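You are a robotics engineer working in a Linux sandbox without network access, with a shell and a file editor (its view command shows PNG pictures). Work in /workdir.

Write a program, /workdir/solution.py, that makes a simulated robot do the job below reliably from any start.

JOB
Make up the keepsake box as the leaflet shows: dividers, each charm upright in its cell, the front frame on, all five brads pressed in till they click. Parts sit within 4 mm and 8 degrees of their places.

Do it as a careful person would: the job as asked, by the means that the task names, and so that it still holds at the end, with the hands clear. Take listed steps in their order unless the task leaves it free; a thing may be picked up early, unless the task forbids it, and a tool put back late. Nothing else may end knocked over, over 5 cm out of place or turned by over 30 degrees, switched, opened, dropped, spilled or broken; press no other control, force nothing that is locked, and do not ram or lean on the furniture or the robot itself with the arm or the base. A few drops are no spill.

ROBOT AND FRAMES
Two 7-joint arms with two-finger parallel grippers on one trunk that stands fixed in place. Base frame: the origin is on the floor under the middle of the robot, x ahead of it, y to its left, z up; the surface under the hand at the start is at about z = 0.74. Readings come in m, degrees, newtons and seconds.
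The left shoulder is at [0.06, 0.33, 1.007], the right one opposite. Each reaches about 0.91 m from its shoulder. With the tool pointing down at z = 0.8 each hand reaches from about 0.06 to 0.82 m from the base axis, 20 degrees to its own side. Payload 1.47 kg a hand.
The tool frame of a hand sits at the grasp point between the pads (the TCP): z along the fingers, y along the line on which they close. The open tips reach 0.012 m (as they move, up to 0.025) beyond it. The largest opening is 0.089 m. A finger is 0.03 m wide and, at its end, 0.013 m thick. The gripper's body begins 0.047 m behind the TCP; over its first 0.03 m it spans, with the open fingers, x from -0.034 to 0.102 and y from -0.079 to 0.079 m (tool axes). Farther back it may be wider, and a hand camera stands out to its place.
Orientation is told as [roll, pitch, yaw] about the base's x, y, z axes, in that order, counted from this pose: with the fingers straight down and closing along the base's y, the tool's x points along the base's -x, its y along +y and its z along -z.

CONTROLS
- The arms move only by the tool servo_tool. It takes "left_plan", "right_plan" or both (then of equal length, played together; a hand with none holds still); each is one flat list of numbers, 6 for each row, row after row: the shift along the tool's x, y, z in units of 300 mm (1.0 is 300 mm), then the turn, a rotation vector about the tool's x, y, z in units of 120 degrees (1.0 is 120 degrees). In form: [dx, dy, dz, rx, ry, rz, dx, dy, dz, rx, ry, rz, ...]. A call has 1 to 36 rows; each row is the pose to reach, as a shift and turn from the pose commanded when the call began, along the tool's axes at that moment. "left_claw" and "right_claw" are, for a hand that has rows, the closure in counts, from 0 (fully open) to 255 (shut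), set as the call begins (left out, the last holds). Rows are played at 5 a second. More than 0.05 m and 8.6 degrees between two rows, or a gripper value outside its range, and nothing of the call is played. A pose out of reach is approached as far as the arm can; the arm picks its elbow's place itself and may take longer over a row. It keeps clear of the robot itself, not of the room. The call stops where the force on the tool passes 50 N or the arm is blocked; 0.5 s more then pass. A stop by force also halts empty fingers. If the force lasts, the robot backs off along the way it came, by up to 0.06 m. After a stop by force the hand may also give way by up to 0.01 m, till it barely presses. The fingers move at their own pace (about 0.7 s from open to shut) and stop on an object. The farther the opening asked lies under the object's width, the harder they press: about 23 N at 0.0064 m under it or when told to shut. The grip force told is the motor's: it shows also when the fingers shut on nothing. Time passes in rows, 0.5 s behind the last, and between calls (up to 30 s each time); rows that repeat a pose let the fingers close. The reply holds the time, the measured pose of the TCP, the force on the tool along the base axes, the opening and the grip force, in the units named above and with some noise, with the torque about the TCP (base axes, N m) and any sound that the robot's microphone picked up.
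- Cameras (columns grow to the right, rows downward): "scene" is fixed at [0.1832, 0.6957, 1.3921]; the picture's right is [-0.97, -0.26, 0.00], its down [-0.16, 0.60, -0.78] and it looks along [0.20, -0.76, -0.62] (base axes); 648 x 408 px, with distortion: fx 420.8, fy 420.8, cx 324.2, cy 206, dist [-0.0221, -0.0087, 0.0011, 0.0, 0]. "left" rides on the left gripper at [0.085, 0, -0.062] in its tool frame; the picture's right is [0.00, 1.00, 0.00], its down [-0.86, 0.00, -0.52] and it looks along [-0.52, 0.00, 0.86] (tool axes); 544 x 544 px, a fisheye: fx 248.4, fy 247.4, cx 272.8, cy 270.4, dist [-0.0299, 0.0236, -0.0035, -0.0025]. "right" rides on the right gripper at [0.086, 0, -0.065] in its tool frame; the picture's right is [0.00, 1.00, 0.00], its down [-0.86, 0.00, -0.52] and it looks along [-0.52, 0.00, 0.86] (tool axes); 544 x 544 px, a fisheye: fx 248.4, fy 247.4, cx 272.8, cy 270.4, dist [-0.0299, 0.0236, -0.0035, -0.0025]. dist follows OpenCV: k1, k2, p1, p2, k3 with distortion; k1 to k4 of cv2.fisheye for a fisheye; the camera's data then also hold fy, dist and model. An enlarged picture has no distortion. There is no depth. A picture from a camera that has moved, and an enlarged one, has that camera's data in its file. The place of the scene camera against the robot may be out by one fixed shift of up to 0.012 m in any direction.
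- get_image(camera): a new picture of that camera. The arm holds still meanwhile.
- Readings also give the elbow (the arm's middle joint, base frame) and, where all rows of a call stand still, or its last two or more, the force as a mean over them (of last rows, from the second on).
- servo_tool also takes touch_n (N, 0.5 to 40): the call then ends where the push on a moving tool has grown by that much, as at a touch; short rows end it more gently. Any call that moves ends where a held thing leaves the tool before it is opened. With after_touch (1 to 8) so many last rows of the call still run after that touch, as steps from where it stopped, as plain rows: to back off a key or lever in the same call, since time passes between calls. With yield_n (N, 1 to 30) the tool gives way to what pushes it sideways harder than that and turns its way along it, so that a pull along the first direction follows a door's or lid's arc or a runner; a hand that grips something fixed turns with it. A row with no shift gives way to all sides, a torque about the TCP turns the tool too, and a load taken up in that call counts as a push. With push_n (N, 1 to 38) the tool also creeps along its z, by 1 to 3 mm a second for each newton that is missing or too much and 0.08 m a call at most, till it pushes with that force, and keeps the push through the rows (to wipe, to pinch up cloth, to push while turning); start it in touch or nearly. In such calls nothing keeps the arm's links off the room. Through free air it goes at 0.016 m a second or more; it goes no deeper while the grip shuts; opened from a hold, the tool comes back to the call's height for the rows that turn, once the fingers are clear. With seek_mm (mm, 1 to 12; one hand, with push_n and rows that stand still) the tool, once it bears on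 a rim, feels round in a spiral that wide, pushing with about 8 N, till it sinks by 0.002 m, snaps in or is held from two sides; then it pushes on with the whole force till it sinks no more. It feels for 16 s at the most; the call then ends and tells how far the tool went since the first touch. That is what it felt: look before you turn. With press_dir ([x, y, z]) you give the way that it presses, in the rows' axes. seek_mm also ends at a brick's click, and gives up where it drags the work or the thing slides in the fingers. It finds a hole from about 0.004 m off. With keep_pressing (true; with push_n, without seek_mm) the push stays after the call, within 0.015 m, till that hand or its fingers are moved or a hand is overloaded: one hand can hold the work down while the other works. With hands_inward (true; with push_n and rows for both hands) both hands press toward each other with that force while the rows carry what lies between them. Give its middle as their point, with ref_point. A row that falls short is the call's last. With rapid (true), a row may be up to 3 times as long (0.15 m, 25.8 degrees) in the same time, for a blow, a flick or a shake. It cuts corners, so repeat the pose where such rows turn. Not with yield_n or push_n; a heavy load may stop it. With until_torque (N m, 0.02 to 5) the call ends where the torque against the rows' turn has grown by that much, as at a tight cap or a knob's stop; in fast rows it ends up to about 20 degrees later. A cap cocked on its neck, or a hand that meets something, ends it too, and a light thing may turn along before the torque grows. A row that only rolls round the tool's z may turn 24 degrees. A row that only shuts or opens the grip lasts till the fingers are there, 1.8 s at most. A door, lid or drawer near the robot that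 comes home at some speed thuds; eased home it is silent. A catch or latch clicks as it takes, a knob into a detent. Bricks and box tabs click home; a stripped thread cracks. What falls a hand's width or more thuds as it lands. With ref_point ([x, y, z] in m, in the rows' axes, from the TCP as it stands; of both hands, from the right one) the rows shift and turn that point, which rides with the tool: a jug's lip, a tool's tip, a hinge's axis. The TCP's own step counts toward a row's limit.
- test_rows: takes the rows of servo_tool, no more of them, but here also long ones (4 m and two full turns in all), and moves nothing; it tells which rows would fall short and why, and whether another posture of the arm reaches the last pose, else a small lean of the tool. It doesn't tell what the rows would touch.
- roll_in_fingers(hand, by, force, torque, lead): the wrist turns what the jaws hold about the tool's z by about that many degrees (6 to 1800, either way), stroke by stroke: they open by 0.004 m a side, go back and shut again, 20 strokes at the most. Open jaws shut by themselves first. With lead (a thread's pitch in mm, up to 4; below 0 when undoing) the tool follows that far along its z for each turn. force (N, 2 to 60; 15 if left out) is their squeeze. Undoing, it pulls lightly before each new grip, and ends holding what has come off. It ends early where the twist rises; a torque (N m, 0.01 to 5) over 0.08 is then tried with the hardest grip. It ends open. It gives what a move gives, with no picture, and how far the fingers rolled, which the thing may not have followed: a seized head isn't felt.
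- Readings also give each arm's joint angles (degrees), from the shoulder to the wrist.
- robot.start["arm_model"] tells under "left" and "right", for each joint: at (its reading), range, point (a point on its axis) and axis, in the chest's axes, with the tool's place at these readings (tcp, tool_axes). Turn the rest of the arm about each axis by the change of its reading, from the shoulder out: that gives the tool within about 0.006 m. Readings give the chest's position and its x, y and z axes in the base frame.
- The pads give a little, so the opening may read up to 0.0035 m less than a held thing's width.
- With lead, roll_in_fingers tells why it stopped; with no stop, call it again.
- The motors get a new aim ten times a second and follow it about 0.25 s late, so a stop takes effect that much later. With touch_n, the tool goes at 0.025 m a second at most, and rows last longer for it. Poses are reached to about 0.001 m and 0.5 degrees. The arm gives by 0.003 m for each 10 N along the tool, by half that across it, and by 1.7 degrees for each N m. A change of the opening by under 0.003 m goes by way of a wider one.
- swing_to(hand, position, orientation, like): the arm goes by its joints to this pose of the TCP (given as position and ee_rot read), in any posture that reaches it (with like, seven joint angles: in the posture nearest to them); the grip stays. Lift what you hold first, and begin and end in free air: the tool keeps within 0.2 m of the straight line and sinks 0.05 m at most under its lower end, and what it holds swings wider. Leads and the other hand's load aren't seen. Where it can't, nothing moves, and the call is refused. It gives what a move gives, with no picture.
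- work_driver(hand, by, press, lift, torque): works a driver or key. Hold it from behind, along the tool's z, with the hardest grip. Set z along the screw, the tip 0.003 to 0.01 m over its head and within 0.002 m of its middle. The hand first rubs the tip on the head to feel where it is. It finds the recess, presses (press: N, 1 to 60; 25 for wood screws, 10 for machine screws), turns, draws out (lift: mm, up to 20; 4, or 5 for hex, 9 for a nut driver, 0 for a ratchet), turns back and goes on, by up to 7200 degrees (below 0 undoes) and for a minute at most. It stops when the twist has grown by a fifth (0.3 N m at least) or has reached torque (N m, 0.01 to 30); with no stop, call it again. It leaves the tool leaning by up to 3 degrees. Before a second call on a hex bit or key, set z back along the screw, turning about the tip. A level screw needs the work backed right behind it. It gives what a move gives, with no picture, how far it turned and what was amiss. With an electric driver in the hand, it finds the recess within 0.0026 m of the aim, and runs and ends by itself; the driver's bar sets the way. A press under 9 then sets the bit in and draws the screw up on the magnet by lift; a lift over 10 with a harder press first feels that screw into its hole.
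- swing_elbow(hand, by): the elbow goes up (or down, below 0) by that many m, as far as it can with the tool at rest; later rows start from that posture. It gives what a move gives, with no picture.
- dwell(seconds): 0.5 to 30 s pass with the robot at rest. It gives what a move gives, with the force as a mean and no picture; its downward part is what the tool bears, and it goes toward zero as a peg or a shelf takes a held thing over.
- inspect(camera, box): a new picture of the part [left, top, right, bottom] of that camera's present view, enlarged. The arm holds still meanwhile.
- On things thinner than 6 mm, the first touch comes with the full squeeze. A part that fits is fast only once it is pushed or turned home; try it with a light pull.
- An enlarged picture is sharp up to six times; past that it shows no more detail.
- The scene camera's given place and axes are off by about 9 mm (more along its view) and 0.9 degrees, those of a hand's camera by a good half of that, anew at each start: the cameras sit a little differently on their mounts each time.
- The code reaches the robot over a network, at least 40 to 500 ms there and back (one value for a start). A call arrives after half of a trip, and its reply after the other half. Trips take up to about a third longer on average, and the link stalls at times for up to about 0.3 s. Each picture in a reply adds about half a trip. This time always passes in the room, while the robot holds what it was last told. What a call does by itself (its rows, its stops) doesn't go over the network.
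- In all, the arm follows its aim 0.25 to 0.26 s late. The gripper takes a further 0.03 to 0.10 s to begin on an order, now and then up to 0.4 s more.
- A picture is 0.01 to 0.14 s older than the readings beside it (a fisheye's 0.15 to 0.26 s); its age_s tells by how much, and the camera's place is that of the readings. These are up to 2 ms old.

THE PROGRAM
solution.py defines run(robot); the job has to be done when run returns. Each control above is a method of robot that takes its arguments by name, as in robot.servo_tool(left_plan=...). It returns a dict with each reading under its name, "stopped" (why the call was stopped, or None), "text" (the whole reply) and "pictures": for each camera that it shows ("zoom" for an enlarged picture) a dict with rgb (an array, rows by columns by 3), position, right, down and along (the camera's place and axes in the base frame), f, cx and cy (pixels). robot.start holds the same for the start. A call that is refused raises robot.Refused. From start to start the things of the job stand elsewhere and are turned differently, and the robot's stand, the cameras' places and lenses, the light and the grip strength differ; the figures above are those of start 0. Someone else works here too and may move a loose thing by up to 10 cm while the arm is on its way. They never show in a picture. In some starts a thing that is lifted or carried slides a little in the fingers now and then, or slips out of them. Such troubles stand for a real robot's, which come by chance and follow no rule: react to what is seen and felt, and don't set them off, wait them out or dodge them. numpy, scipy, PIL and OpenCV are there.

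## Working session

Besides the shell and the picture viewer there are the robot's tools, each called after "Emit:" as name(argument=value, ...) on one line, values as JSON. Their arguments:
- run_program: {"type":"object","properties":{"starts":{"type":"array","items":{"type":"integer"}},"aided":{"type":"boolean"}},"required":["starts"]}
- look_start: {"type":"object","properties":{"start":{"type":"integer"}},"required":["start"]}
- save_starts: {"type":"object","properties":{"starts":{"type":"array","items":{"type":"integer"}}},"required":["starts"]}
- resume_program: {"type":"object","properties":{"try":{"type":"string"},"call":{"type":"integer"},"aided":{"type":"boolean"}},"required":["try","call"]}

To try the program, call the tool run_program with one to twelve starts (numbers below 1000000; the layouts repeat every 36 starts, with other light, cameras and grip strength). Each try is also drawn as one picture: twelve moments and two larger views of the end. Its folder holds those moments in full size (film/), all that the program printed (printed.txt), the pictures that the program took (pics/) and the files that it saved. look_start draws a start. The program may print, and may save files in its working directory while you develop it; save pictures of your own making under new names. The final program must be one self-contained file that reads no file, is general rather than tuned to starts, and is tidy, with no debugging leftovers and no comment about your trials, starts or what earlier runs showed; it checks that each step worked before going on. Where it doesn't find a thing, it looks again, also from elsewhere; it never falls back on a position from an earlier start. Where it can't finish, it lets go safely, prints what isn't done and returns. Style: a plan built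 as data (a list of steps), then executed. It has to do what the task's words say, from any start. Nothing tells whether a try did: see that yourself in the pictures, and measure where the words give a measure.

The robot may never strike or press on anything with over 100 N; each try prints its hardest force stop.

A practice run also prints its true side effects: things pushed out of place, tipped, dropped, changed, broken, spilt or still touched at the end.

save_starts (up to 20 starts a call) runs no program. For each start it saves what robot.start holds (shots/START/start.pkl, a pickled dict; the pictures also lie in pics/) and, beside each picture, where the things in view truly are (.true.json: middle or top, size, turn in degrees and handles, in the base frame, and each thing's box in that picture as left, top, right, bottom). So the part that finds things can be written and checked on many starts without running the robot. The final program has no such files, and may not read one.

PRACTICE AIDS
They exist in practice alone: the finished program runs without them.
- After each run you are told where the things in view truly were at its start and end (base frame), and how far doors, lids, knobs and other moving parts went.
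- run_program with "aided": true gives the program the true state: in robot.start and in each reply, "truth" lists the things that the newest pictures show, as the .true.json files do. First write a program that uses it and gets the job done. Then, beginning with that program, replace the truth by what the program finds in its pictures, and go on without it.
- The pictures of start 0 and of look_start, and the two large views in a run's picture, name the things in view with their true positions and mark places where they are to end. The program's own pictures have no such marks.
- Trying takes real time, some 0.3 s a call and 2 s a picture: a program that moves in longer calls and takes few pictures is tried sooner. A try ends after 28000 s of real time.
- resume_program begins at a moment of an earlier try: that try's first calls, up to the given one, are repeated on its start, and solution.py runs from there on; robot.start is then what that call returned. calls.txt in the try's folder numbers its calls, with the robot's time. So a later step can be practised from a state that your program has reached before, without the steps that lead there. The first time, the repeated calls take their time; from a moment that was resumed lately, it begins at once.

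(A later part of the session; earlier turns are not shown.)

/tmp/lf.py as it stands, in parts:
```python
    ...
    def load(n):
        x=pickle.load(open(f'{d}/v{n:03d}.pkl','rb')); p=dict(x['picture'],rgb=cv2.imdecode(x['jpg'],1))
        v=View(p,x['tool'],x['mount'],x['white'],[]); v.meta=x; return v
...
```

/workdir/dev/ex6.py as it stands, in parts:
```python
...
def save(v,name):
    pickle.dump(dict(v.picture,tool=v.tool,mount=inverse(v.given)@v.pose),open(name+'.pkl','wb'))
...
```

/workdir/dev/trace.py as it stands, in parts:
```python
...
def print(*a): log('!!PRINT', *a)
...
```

View /workdir/runs/031_start7791/film.png

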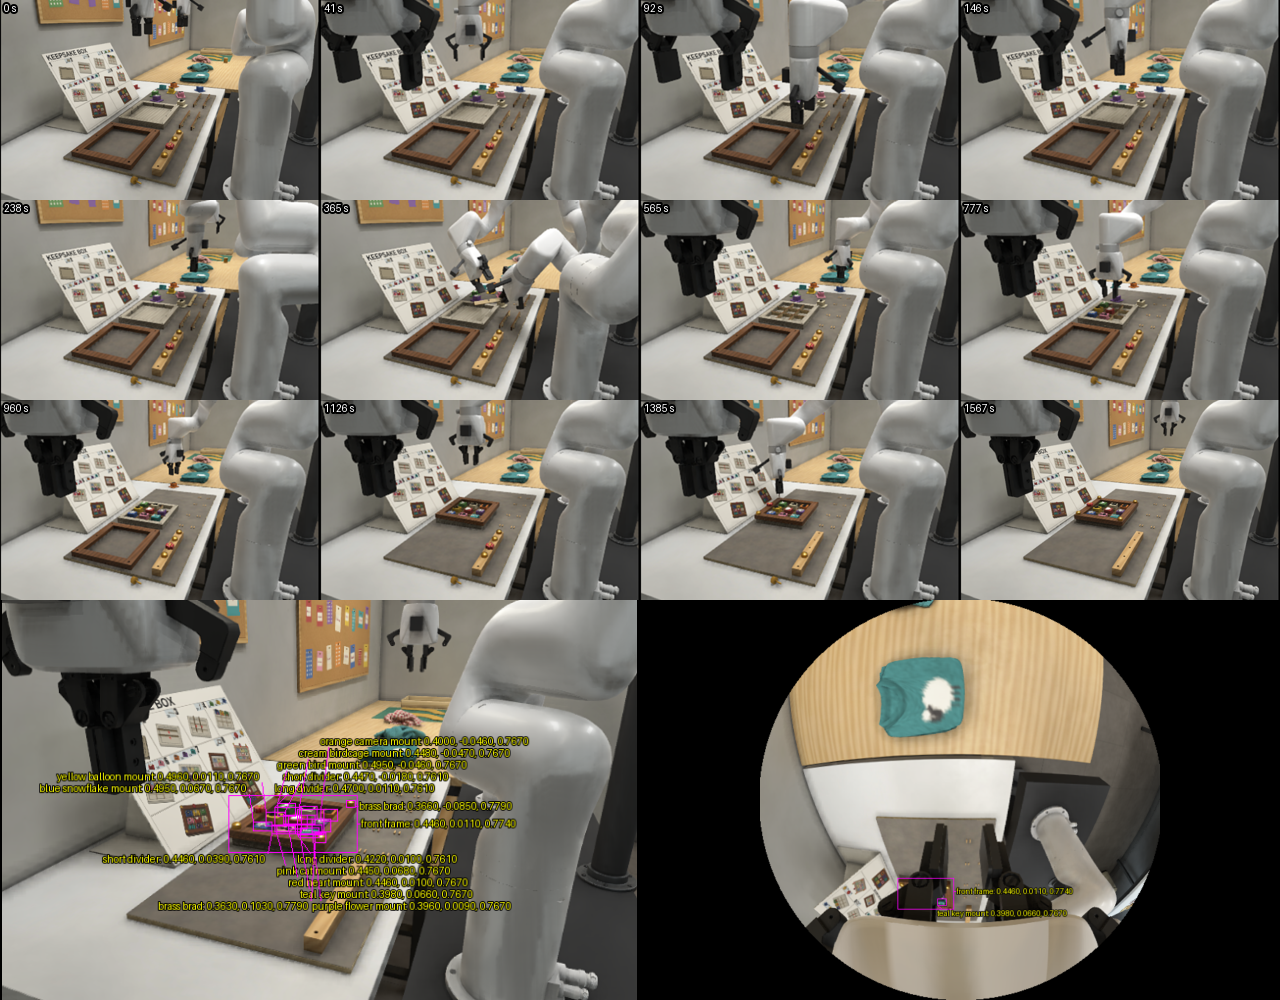

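```bash
cd /workdir && python3 - <<'E'
from PIL import Image, ImageDraw
import glob
starts=[1201,2345,3178,4512,5077,6630,7791,8263,9403,10571,11839,12949]
for k in range(2):
    sheet=Image.new('RGB',(3*540,2*540))
    for i,s in enumerate(starts[6*k:6*k+6]):
        fs=sorted(glob.glob(f'runs/031_start{s}/pics/*_zoom.png'),key=lambda f:int(f.split('/')[-1].split('_')[0]))
        im=Image.open(fs[-1]).convert('RGB'); print(s,fs[-1],im.size)
        im.thumbnail((540,540)); ImageDraw.Draw(im).text((5,5),str(s),fill=(255,255,0))
        sheet.paste(im,(i%3*540,i//3*540))
    sheet.save(f'view/final{k}.png')
E
```

```text
1201 runs/031_start1201/pics/627_zoom.png (544, 544)
2345 runs/031_start2345/pics/601_zoom.png (544, 544)
3178 runs/031_start3178/pics/611_zoom.png (544, 544)
4512 runs/031_start4512/pics/600_zoom.png (544, 544)
5077 runs/031_start5077/pics/585_zoom.png (544, 544)
6630 runs/031_start6630/pics/597_zoom.png (544, 544)
7791 runs/031_start7791/pics/850_zoom.png (544, 544)
8263 runs/031_start8263/pics/634_zoom.png (544, 544)
9403 runs/031_start9403/pics/628_zoom.png (544, 544)
10571 runs/031_start10571/pics/542_zoom.png (544, 544)
11839 runs/031_start11839/pics/717_zoom.png (544, 544)
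12949 runs/031_start12949/pics/720_zoom.png (544, 544)
```

View /workdir/view/final0.png

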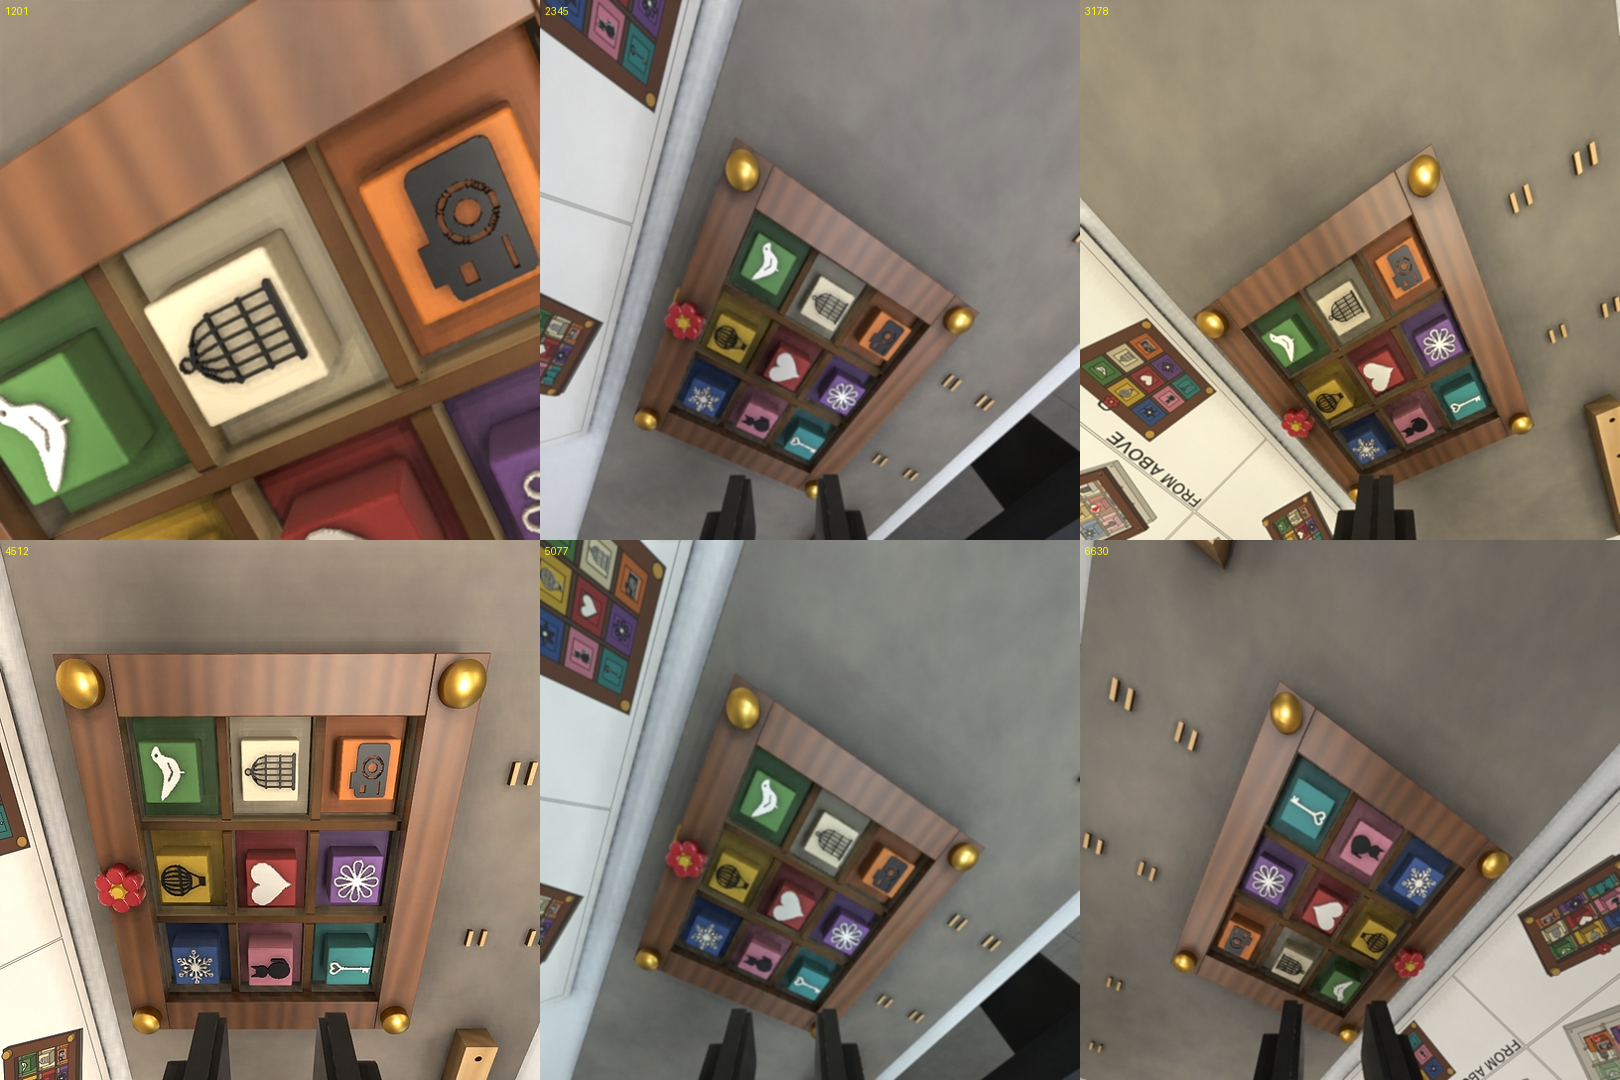

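View /workdir/view/final1.png

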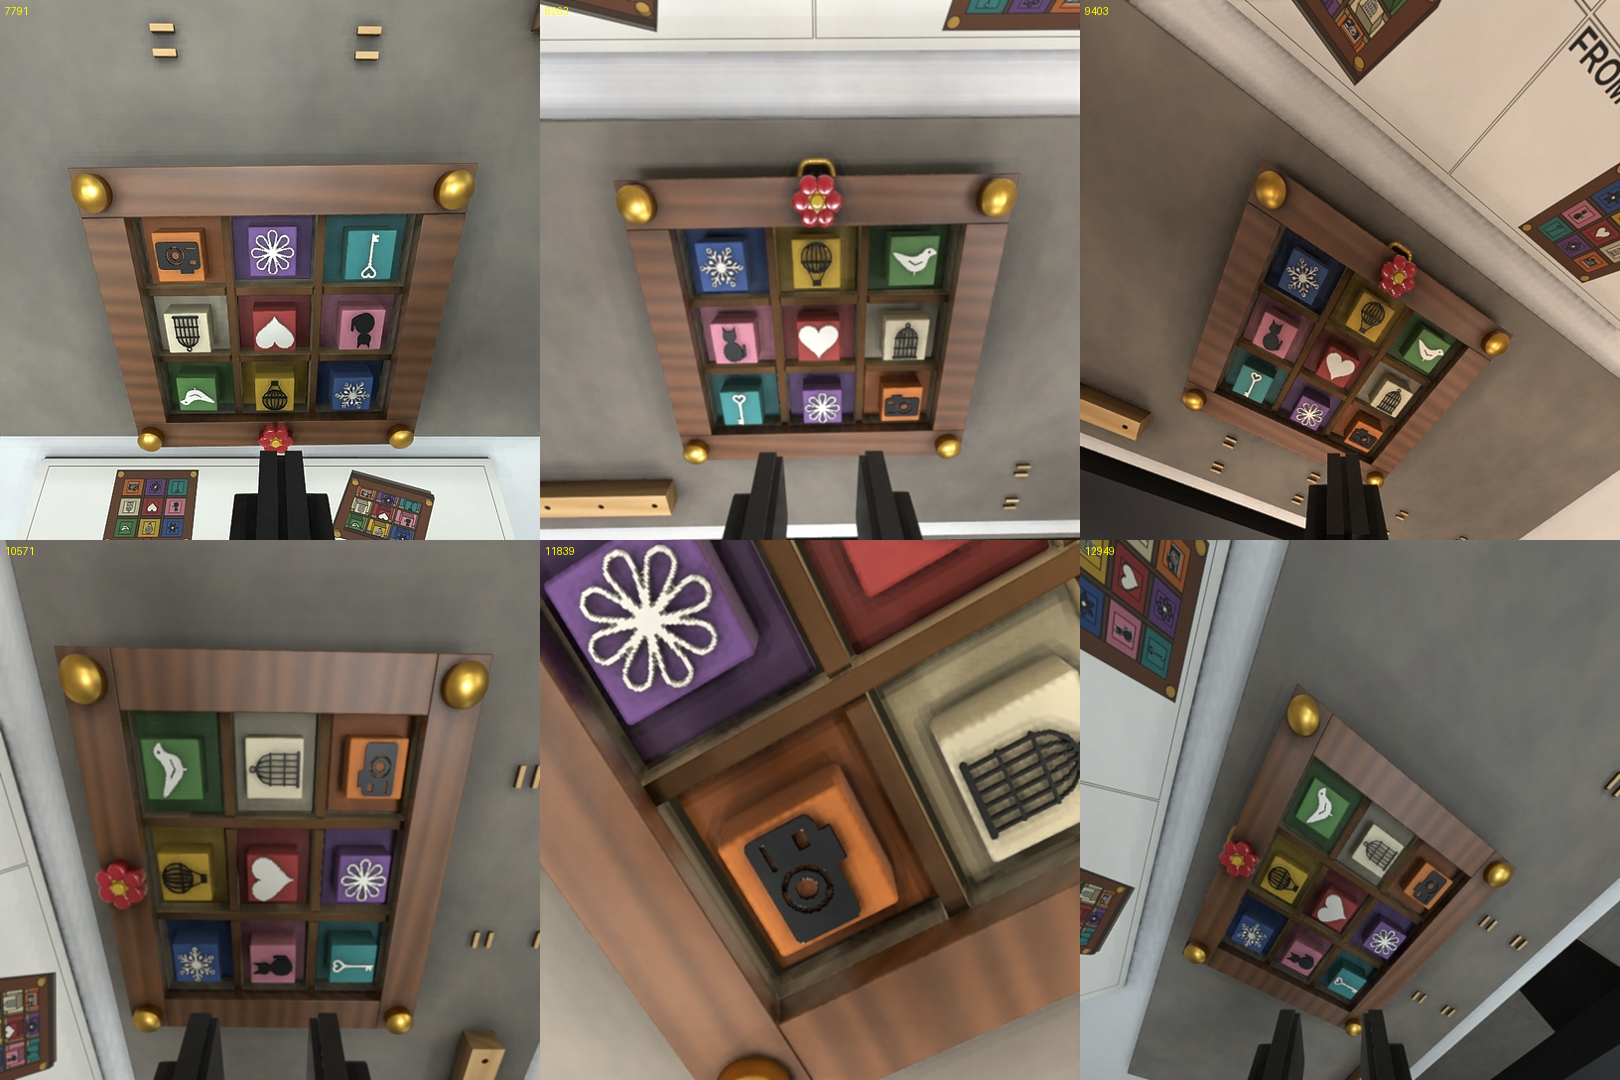

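```bash
cd /workdir && python3 - <<'E'
from PIL import Image, ImageDraw
import glob, json
sheet=Image.new('RGB',(3*540,2*540))
for i,s in enumerate([1201,11839,5077]):
    fs=sorted(glob.glob(f'runs/031_start{s}/pics/*_zoom.png'),key=lambda f:int(f.split('/')[-1].split('_')[0]))[-14:]
    def foc(f):
        j=json.load(open(f[:-4]+'.json')); return j.get('f',j.get('fx'))
    print(s,[(f.split('/')[-1][:3],round(foc(f))) for f in fs])
    wide=[f for f in fs if foc(f)<600][-2:]
    for k,f in enumerate(wide):
        im=Image.open(f).convert('RGB'); im.thumbnail((540,540)); ImageDraw.Draw(im).text((5,5),f'{s} '+f.split('/')[-1],fill=(255,255,0))
        sheet.paste(im,(i*540,k*540))
sheet.save('view/final2.png')
E
tail -3 runs/031_start1201/calls.txt | cut -c1-300; grep -ci "snap\|click" runs/031_*/calls.txt; grep -n "snap\|click" src/c_arm.py src/d_hand.py src/f*.py src/i_bench.py | head
```

```text
1201 [('554', 1458), ('560', 1454), ('567', 1377), ('574', 1456), ('578', 1454), ('586', 1385), ('593', 1454), ('599', 1460), ('607', 1306), ('615', 1458), ('618', 282), ('621', 273), ('624', 884), ('627', 894)]
11839 [('635', 1458), ('640', 1456), ('648', 1394), ('656', 1458), ('660', 1458), ('667', 1387), ('677', 1456), ('683', 1354), ('690', 1406), ('698', 1425), ('708', 322), ('711', 305), ('714', 931), ('717', 955)]
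5077 [('500', 1452), ('509', 1348), ('516', 1450), ('522', 1458), ('530', 1391), ('539', 1458), ('543', 1456), ('550', 1392), ('558', 1456), ('564', 1450), ('571', 1357), ('579', 1452), ('582', 306), ('585', 321)]
569 1265.1 s inspect
570 1291.5 s swing_to
571 1292.8 s servo_tool
runs/031_start10571/calls.txt:0
runs/031_start11839/calls.txt:0
runs/031_start1201/calls.txt:0
runs/031_start12949/calls.txt:0
runs/031_start2345/calls.txt:0
runs/031_start3178/calls.txt:0
runs/031_start4512/calls.txt:0
runs/031_start5077/calls.txt:0
runs/031_start6630/calls.txt:0
runs/031_start7791/calls.txt:0
runs/031_start8263/calls.txt:0
runs/031_start9403/calls.txt:0
src/d_hand.py:59:        self.sounds += re.findall(r"\b(?:snap|pop)\b", reply["text"])
src/f2_parts.py:38:    clicks: bool = False
src/f3_kinds.py:7:BRASS_BRAD = Kind("brass brad", BRASS, [GOLD, GLARE], clicks=True)
src/f3_kinds.py:8:FLOWER_BRAD = Kind("flower brad", FLOWER, [Colour(0, 13, (0.3, 2))], [GOLD, GLARE], clicks=True)
src/i_bench.py:25:    def clicked(self):
src/i_bench.py:26:        return self.sounds[-1:] == ["snap"]
src/i_bench.py:207:        return Fit(fit.place, 0.0) if taken or walled and not part.kind.clicks else fit
src/i_bench.py:251:                     or not keen and not (kind.clicks and other.kind is BRAD_STRIP)] + [(BOX, self.box)] * (not keen)
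src/i_bench.py:263:                    if not plain or kind.clicks or part.last_seen is not None:
```

View /workdir/view/final2.png

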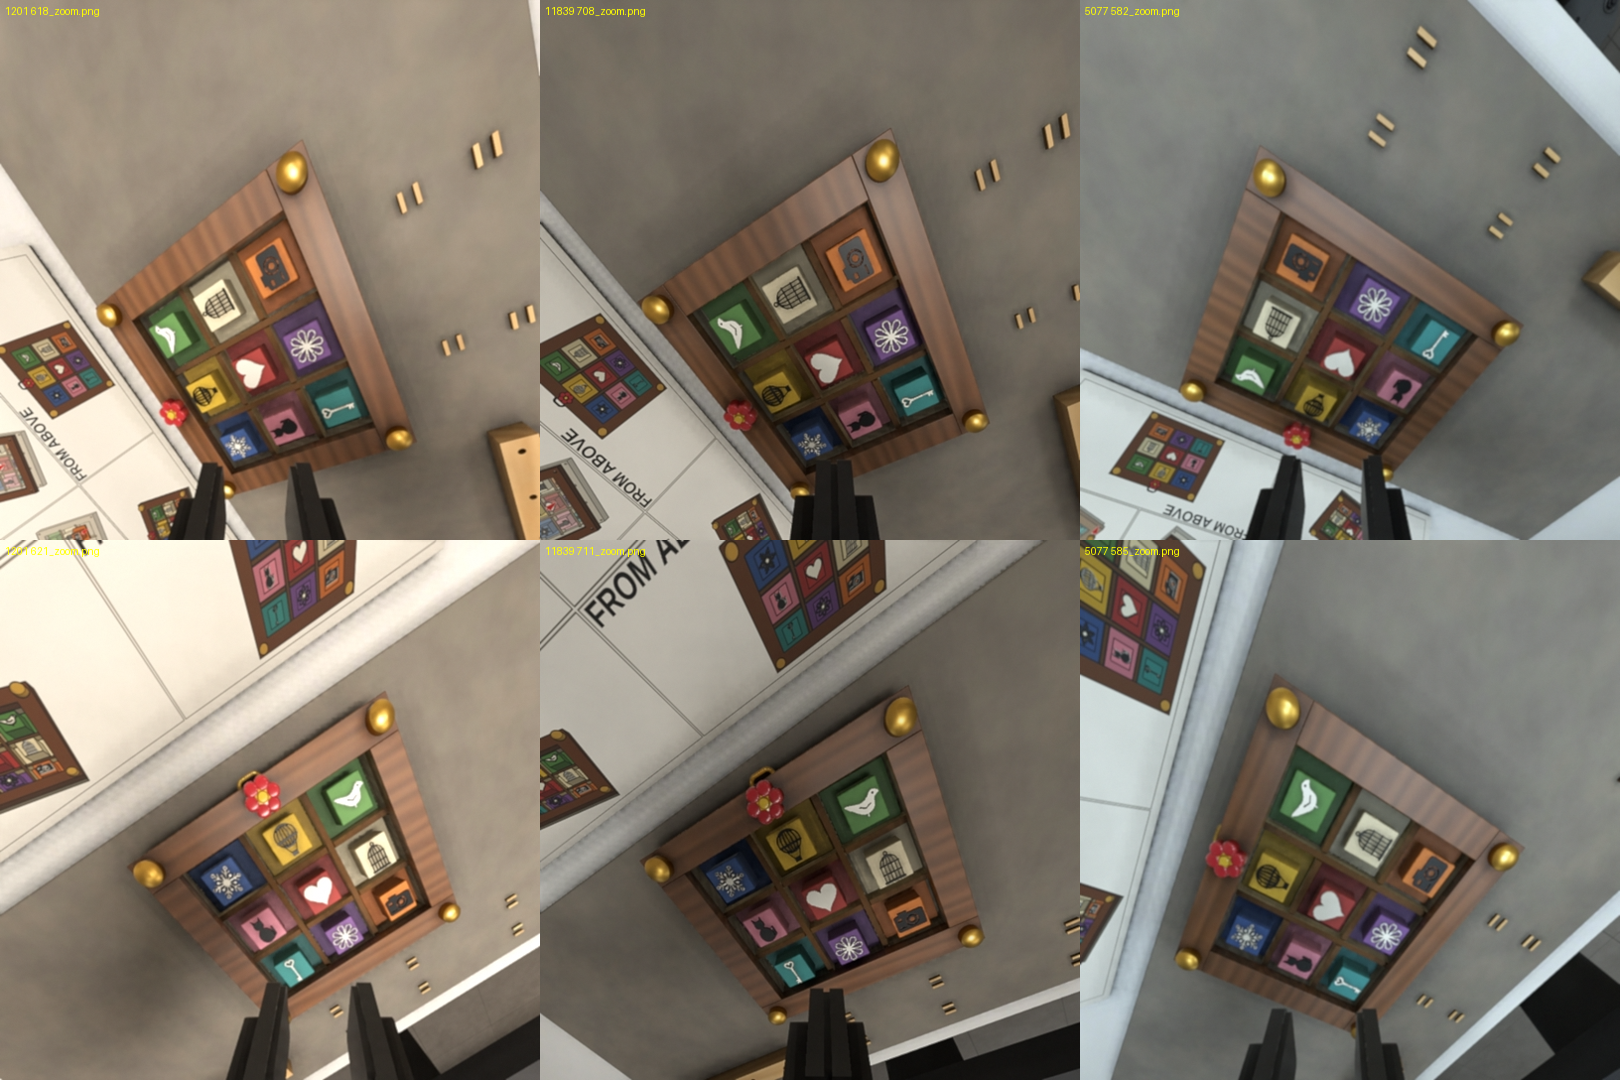

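```bash
cd /workdir && grep -n "CELL_PITCH =\|^HOLES\|BOX_FLOOR\b.*=\|BOX_TOP.*=" src/*.py | head; sed -n 1,42p src/f3_kinds.py; cat runs/031_start1201/pics/618_zoom.json; python3 - <<'E'
import numpy as np
T={
1201:"665 -45 -90;616 -45 -90;640 -17 0;640 -74 0;688 12 -90;689 -46 -90;689 -102 -90;640 11 -90;639 -46 -90;640 -102 -90;591 11 -90;592 -45 90;592 -103 -90;640 -45 -90",
2345:"614 -46 -90;564 -45 -90;589 -17 180;589 -74 0;638 12 -90;638 -46 -91;637 -104 -91;589 11 -91;590 -45 -90;589 -102 -90;541 12 -91;539 -47 89;540 -103 -91;589 -45 -91",
3178:"613 7 -90;564 7 -90;589 35 180;589 -22 180;639 63 -90;639 6 -90;638 -50 -90;589 64 -90;589 6 -90;587 -49 -90;540 63 -90;538 7 -90;538 -51 -90;589 7 -90",
4512:"612 -45 -90;564 -44 90;588 -16 180;588 -73 180;636 12 90;637 -46 -91;638 -102 -90;588 13 -90;588 -44 -90;588 -102 -90;538 13 -90;540 -45 90;540 -103 -90;587 -44 -90",
5077:"613 -46 -89;564 -46 -89;587 -18 -179;589 -74 1;635 11 -90;637 -44 -90;639 -103 -89;588 11 -89;588 -45 -89;589 -103 -90;539 11 -89;538 -47 -90;540 -105 -89;588 -47 -89",
6630:"464 5 -90;415 5 90;440 33 -180;440 -23 -180;488 62 90;488 5 -90;490 -51 -90;440 61 -90;439 5 -90;440 -52 -89;391 62 -89;390 5 90;390 -53 -90;440 5 -90",
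7791:"470 11 -89;422 10 91;446 39 -179;447 -18 -179;495 67 -89;496 11 -90;495 -46 -91;445 68 -89;446 10 -89;448 -47 -89;398 66 -89;396 9 91;400 -46 -89;446 11 -89",
8263:"511 4 -90;462 4 -90;486 33 -180;486 -24 -179;534 61 -89;535 6 -90;536 -51 -89;486 60 -90;487 5 -90;487 -52 -90;436 62 -90;436 3 -90;437 -54 -89;486 4 -90",
9403:"463 5 -90;414 5 90;438 33 -180;439 -24 -180;486 61 90;487 4 -90;488 -51 -90;438 61 -89;440 5 -89;438 -53 -89;390 61 -89;389 4 90;391 -54 -90;439 6 -90",
10571:"564 3 -90;515 4 -90;539 32 180;539 -25 180;588 60 90;589 3 -90;589 -53 -90;540 61 -90;540 3 -90;539 -54 -90;490 60 -90;490 4 -90;489 -54 -90;540 4 -90",
11839:"570 -45 -92;522 -43 88;547 -16 178;545 -73 -2;596 11 -93;595 -45 -92;592 -102 -93;548 11 -92;546 -45 -92;545 -102 -92;498 13 -91;496 -42 88;497 -98 -92;546 -44 -92",
12949:"610 5 87;560 7 -93;586 34 -3;583 -22 -3;637 61 87;633 4 -93;630 -54 -93;589 62 -93;586 6 -93;582 -51 -93;539 66 -93;535 9 87;533 -49 -93;585 7 -93"}
px,py=49,57
seats=np.array([(px/2,0),(-px/2,0),(0,py/2),(0,-py/2)]+[(px*(1-i//3),py*(1-i%3)) for i in range(9)]+[(0,0)])
import json; json.dump(T,open('/tmp/T.json','w'))
for s,t in T.items():
    a=np.array([r.split() for r in t.split(';')],float); c=a[-1,:2]; th=np.radians(a[-1,2]+90)
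    R=np.array([[np.cos(th),-np.sin(th)],[np.sin(th),np.cos(th)]])
    e=np.linalg.norm(a[:,:2]-c-seats@R.T,axis=1); ang=(a[:,2]-a[-1,2]+45)%90-45
    print(s,'worst mm %.1f (part %d)'%(e.max(),e.argmax()),'worst deg',abs(ang).max())
E
```

```text
src/e_shapes.py:147:BOX_TOP, BOX_FLOOR, FRAME_SEAT, BRAD_SEAT = 21 * MM, 5 * MM, 17 * MM, 34 * MM
src/e_shapes.py:149:CELL_PITCH = np.array([49, 57]) * MM
src/e_shapes.py:150:HOLES = np.array([(82, 0), (82, 94), (82, -94), (-82, 94), (-82, -94)]) * MM
src/i_bench.py:128:            self.view_from(apply(box, (0, aside, BOX_TOP)), 0.25, tools, [hand], leaning=True)
PLYWOOD = [Colour(36, 9, (0.3, 0.63), (-4, -0.5)), Colour(42, 7, (0.205, 0.48), (-0.95, 1))]
GOLD, GLARE = Colour(47, 6.5, (0.54, 2)), Colour(57, 9, (0.25, 2), (-0.3, 1))
LONG_DIVIDER = Kind("long divider", LONG, PLYWOOD, markings=notch_likeness)
SHORT_DIVIDER = Kind("short divider", SHORT, PLYWOOD, markings=notch_likeness)
FRONT_FRAME = Kind("front frame", FRAME, [Colour(24, 9, (0.16, 0.55))], markings=holes_likeness, clarity=0.84)
BRAD_STRIP = Kind("brad strip", STRIP, [Colour(38, 5.5, (0.26, 0.54))])
BRASS_BRAD = Kind("brass brad", BRASS, [GOLD, GLARE], clicks=True)
FLOWER_BRAD = Kind("flower brad", FLOWER, [Colour(0, 13, (0.3, 2))], [GOLD, GLARE], clicks=True)
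ICONS = """
|             |   .:+*+:.   |             |   :...:     |             |     :+.     |     +:+.    |     ...     |             |
|   .     .   |  .+#####+.  |             |   ++:++.    | .*#*.  +#*: |    .+*+     |    + : +    |     . .     |  .....      |
|     . ..    |  +*******+  |             |  .+***+.    |.####* *####:|   .+###+    |    .: .:    |  .  . .. .  | .+***+..... |
|    : + :.   | .*********. |         ++*.|  .+****.    |+#####*#####*|  .+#####+   |     .*:     |    .: :.    |:**********+:|
|   .  .  .   | .*********. |:*+.    +#**:|  .+****.    |+###########*|  :*******.  |      *      |   . + * ..  |+***********+|
|     :*:  .  | .****#****. | :###**###*  |   :***+.    |.###########:|  +#######:  |      *      |...:++*++:...|+****##*#***+|
|.:+:.*#*.:+:.| .*#######*. |  :##:**+#:  |   :****::.  | :#########* |  :*******:  |      +      |.    *#*    .|+****#*+*#**+|
|  .  :*:     |  :*#####*:  |   :##++##   |  .*******:  |  :#######*  |  :+******:  |      +      |...:++*++:...|+******+*#**+|
|   .  .  .   |   :*###*:.  |    .*###:   |  :******#:  |   :#####+   |  +*##**#*:  |      +      |  .. * + .   |+****#***#**+|
|   .: + :    |   .++:++.   |      ..     |  :******#:  |    :###+    |  +*##**#*:  |      +      |    .: :.    |+*****###***+|
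|    .. .     |    :++*:    |             |  .*****##:  |     :#+     |  :*******:  |     .*      |  . .. .  .  |:***********+|
|   .     .   |    .***.    |             |  .+*****+.  |      +      | .+*****#*:  |     *#      |     . .     | ............|
|             |    .+*+.    |             |   .+**+:.   |             | .********+  |     :+      |     ...     |             |
"""
WHITE, BLACK = 1, -1


def charm(index, name, colour, ink):
    icon = np.array([[" .:+*#".index(mark) for mark in line.split("|")[index + 1]]
                     for line in ICONS.strip().splitlines()])
    either_way_up = np.array_equal(icon, icon[::-1, ::-1])
    shape = replace(CHARM, turns=2) if either_way_up else CHARM
    return Kind(f"{name} charm", shape, [colour], markings=partial(icon_likeness, ink * icon))


CHARMS = [charm(index, *looks) for index, looks in enumerate([
    ("snowflake", Colour(-140, 18, (0.22, 2)), WHITE), ("balloon", Colour(49, 8, (0.5, 2)), BLACK),
    ("bird", Colour(100, 26, (0.18, 2)), WHITE), ("cat", Colour(-16, 16, (0.17, 0.5)), BLACK),
    ("heart", Colour(3, 11, (0.42, 2)), WHITE), ("birdcage", Colour(44, 11, (0.125, 0.34)), BLACK),
    ("key", Colour(179, 20, (0.2, 2)), WHITE), ("flower", Colour(-76, 32, (0.15, 2)), WHITE),
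    ("camera", Colour(30, 7.5, (0.57, 2)), BLACK)])]


{"position": [0.5538, -0.0827, 1.0042], "right": [-0.8457, 0.4801, -0.233], "down": [0.3451, 0.825, 0.4477], "along": [0.4072, 0.2982, -0.8633], "f": 281.5, "cx": 254.9, "cy": 422.5, "age_s": 0.233}1201 worst mm 1.4 (part 8) worst deg 0.0
2345 worst mm 3.0 (part 11) worst deg 1.0
3178 worst mm 2.2 (part 9) worst deg 0.0
4512 worst mm 2.8 (part 12) worst deg 1.0
5077 worst mm 2.1 (part 5) worst deg 1.0
6630 worst mm 1.4 (part 6) worst deg 1.0
7791 worst mm 2.3 (part 10) worst deg 2.0
8263 worst mm 2.2 (part 6) worst deg 1.0
9403 worst mm 3.2 (part 12) worst deg 1.0
10571 worst mm 2.2 (part 12) worst deg 0.0
11839 worst mm 2.3 (part 12) worst deg 1.0
12949 worst mm 2.2 (part 7) worst deg 0.0
```

```bash
cd /workdir && python3 - <<'E'
import numpy as np, json, glob, cv2
T=json.load(open('/tmp/T.json'))
rows=[]
for idx in (4,11):
    tiles=[]
    for s,t in T.items():
        a=np.array([r.split() for r in t.split(';')],float); x,y,yaw=a[idx]; p=np.array([x/1e3,y/1e3,0.7765])
        best=None
        for f in sorted(glob.glob(f'runs/031_start{s}/pics/*_zoom.json')):
            j=json.load(open(f)); R=np.array([j['right'],j['down'],j['along']]); q=R@(p-j['position'])
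            if q[2]<=0: continue
            uv=j['f']*q[:2]/q[2]+[j['cx'],j['cy']]
            if np.abs(uv-272).max()>110: continue
            g=np.linspace(0.02,-0.02,260); P=np.stack([p[0]+g[:,None]+0*g[None],p[1]+g[None]+0*g[:,None],np.full((260,260),p[2])],-1)
            Q=(P-j['position'])@R.T; m=(j['f']*Q[...,:2]/Q[...,2:]+[j['cx'],j['cy']]).astype('f4')
            im=cv2.remap(cv2.imread(f[:-5]+'.png'),m[...,0],m[...,1],cv2.INTER_CUBIC)
            h=cv2.cvtColor(im,cv2.COLOR_BGR2HSV); lo,hi=((100,120) if idx==4 else (125,155))
            fr=((h[...,0]>lo)&(h[...,0]<hi)&(h[...,1]>50)).mean()
            if fr>0.25:
                sc=j['f']/q[2]
                if best is None or sc>best[0]: best=(sc,im)
        if best:
            im=best[1].copy(); cv2.putText(im,f'{s} yaw {yaw:.0f}',(4,16),0,0.5,(0,255,255),1); tiles.append((yaw>0,im))
    for v in (False,True):
        r=[im for k,im in tiles if k==v][:6]; r+=[np.zeros((260,260,3),'u1')]*(6-len(r)); rows.append(np.hstack(r))
cv2.imwrite('view/sym.png',np.vstack(rows))
E
```

```text
(no output)
```

View /workdir/view/sym.png

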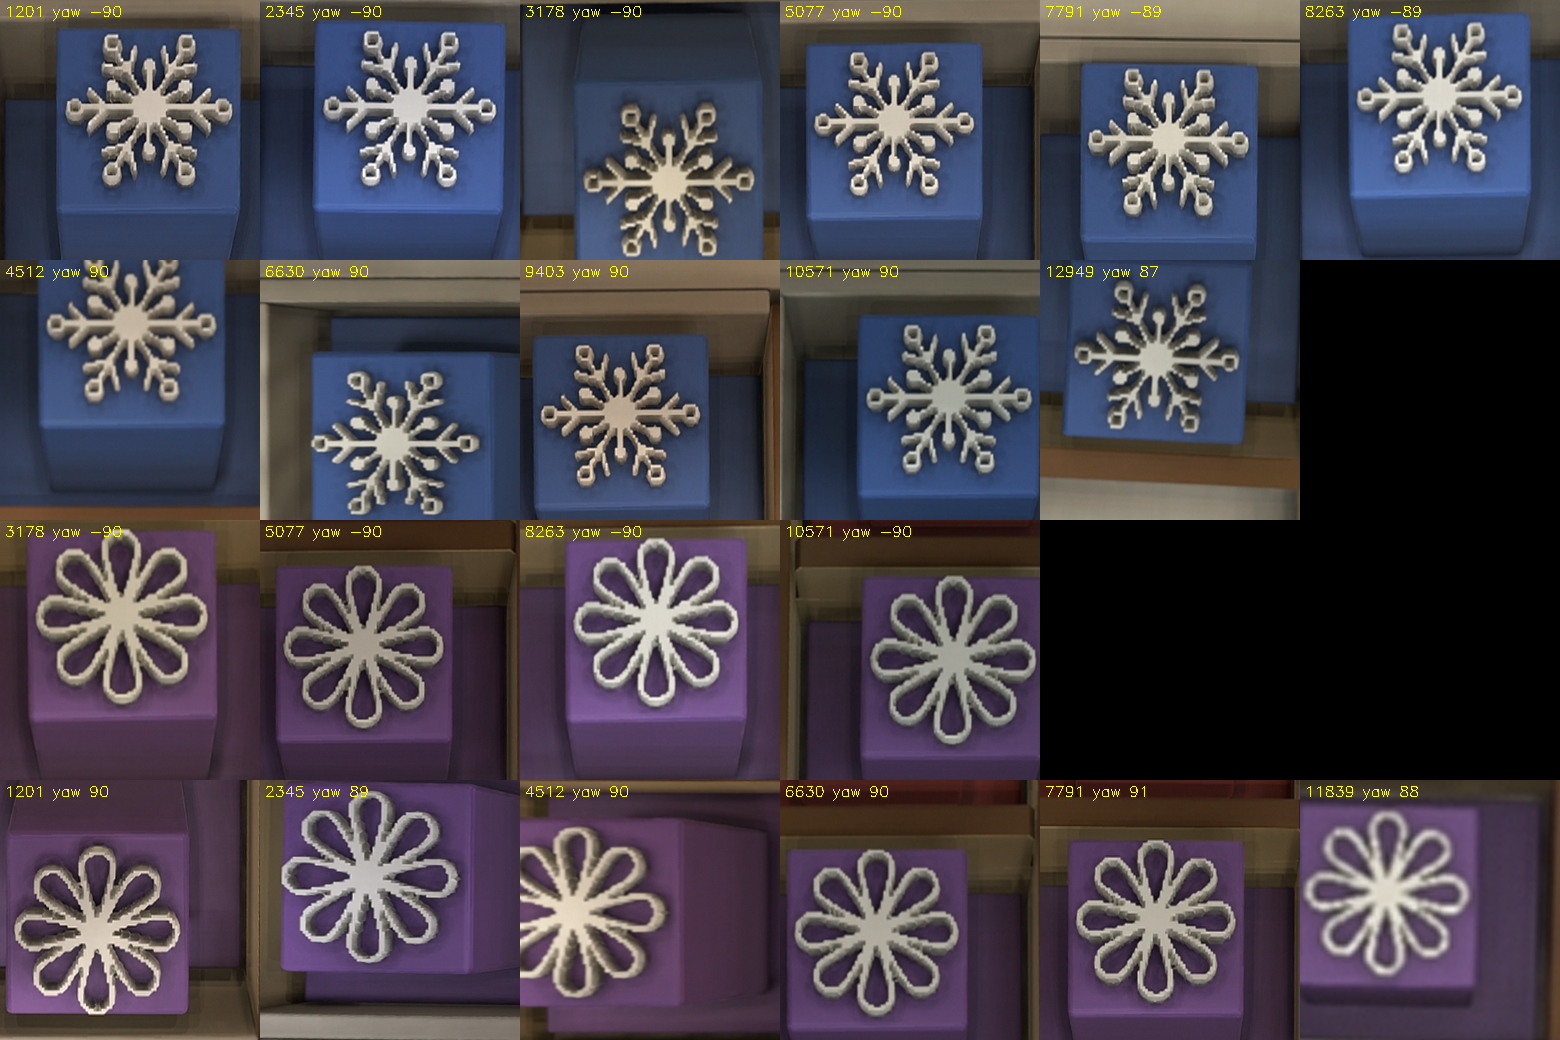

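```bash
cd /workdir && cmp solution.py runs/031_start12949/solution.py && echo "same file as tried"; wc -l solution.py; grep -n "^import\|^from" solution.py; grep -c "print(" solution.py; cat runs/031_*/printed.txt | grep -c "slipped"; grep -l slipped runs/031_*/printed.txt; for f in runs/031_*/printed.txt; do [ -s $f ] && echo $f; done | wc -l
```

```text
same file as tried
2310 solution.py
6:import itertools
7:import re
8:from dataclasses import dataclass, field, replace
9:from functools import partial
11:import cv2
12:import numpy as np
13:from scipy.optimize import least_squares
14:from scipy.spatial import ConvexHull
15:from scipy.spatial.transform import Rotation
3
10
runs/031_start11839/printed.txt
runs/031_start12949/printed.txt
runs/031_start6630/printed.txt
runs/031_start7791/printed.txt
7
```

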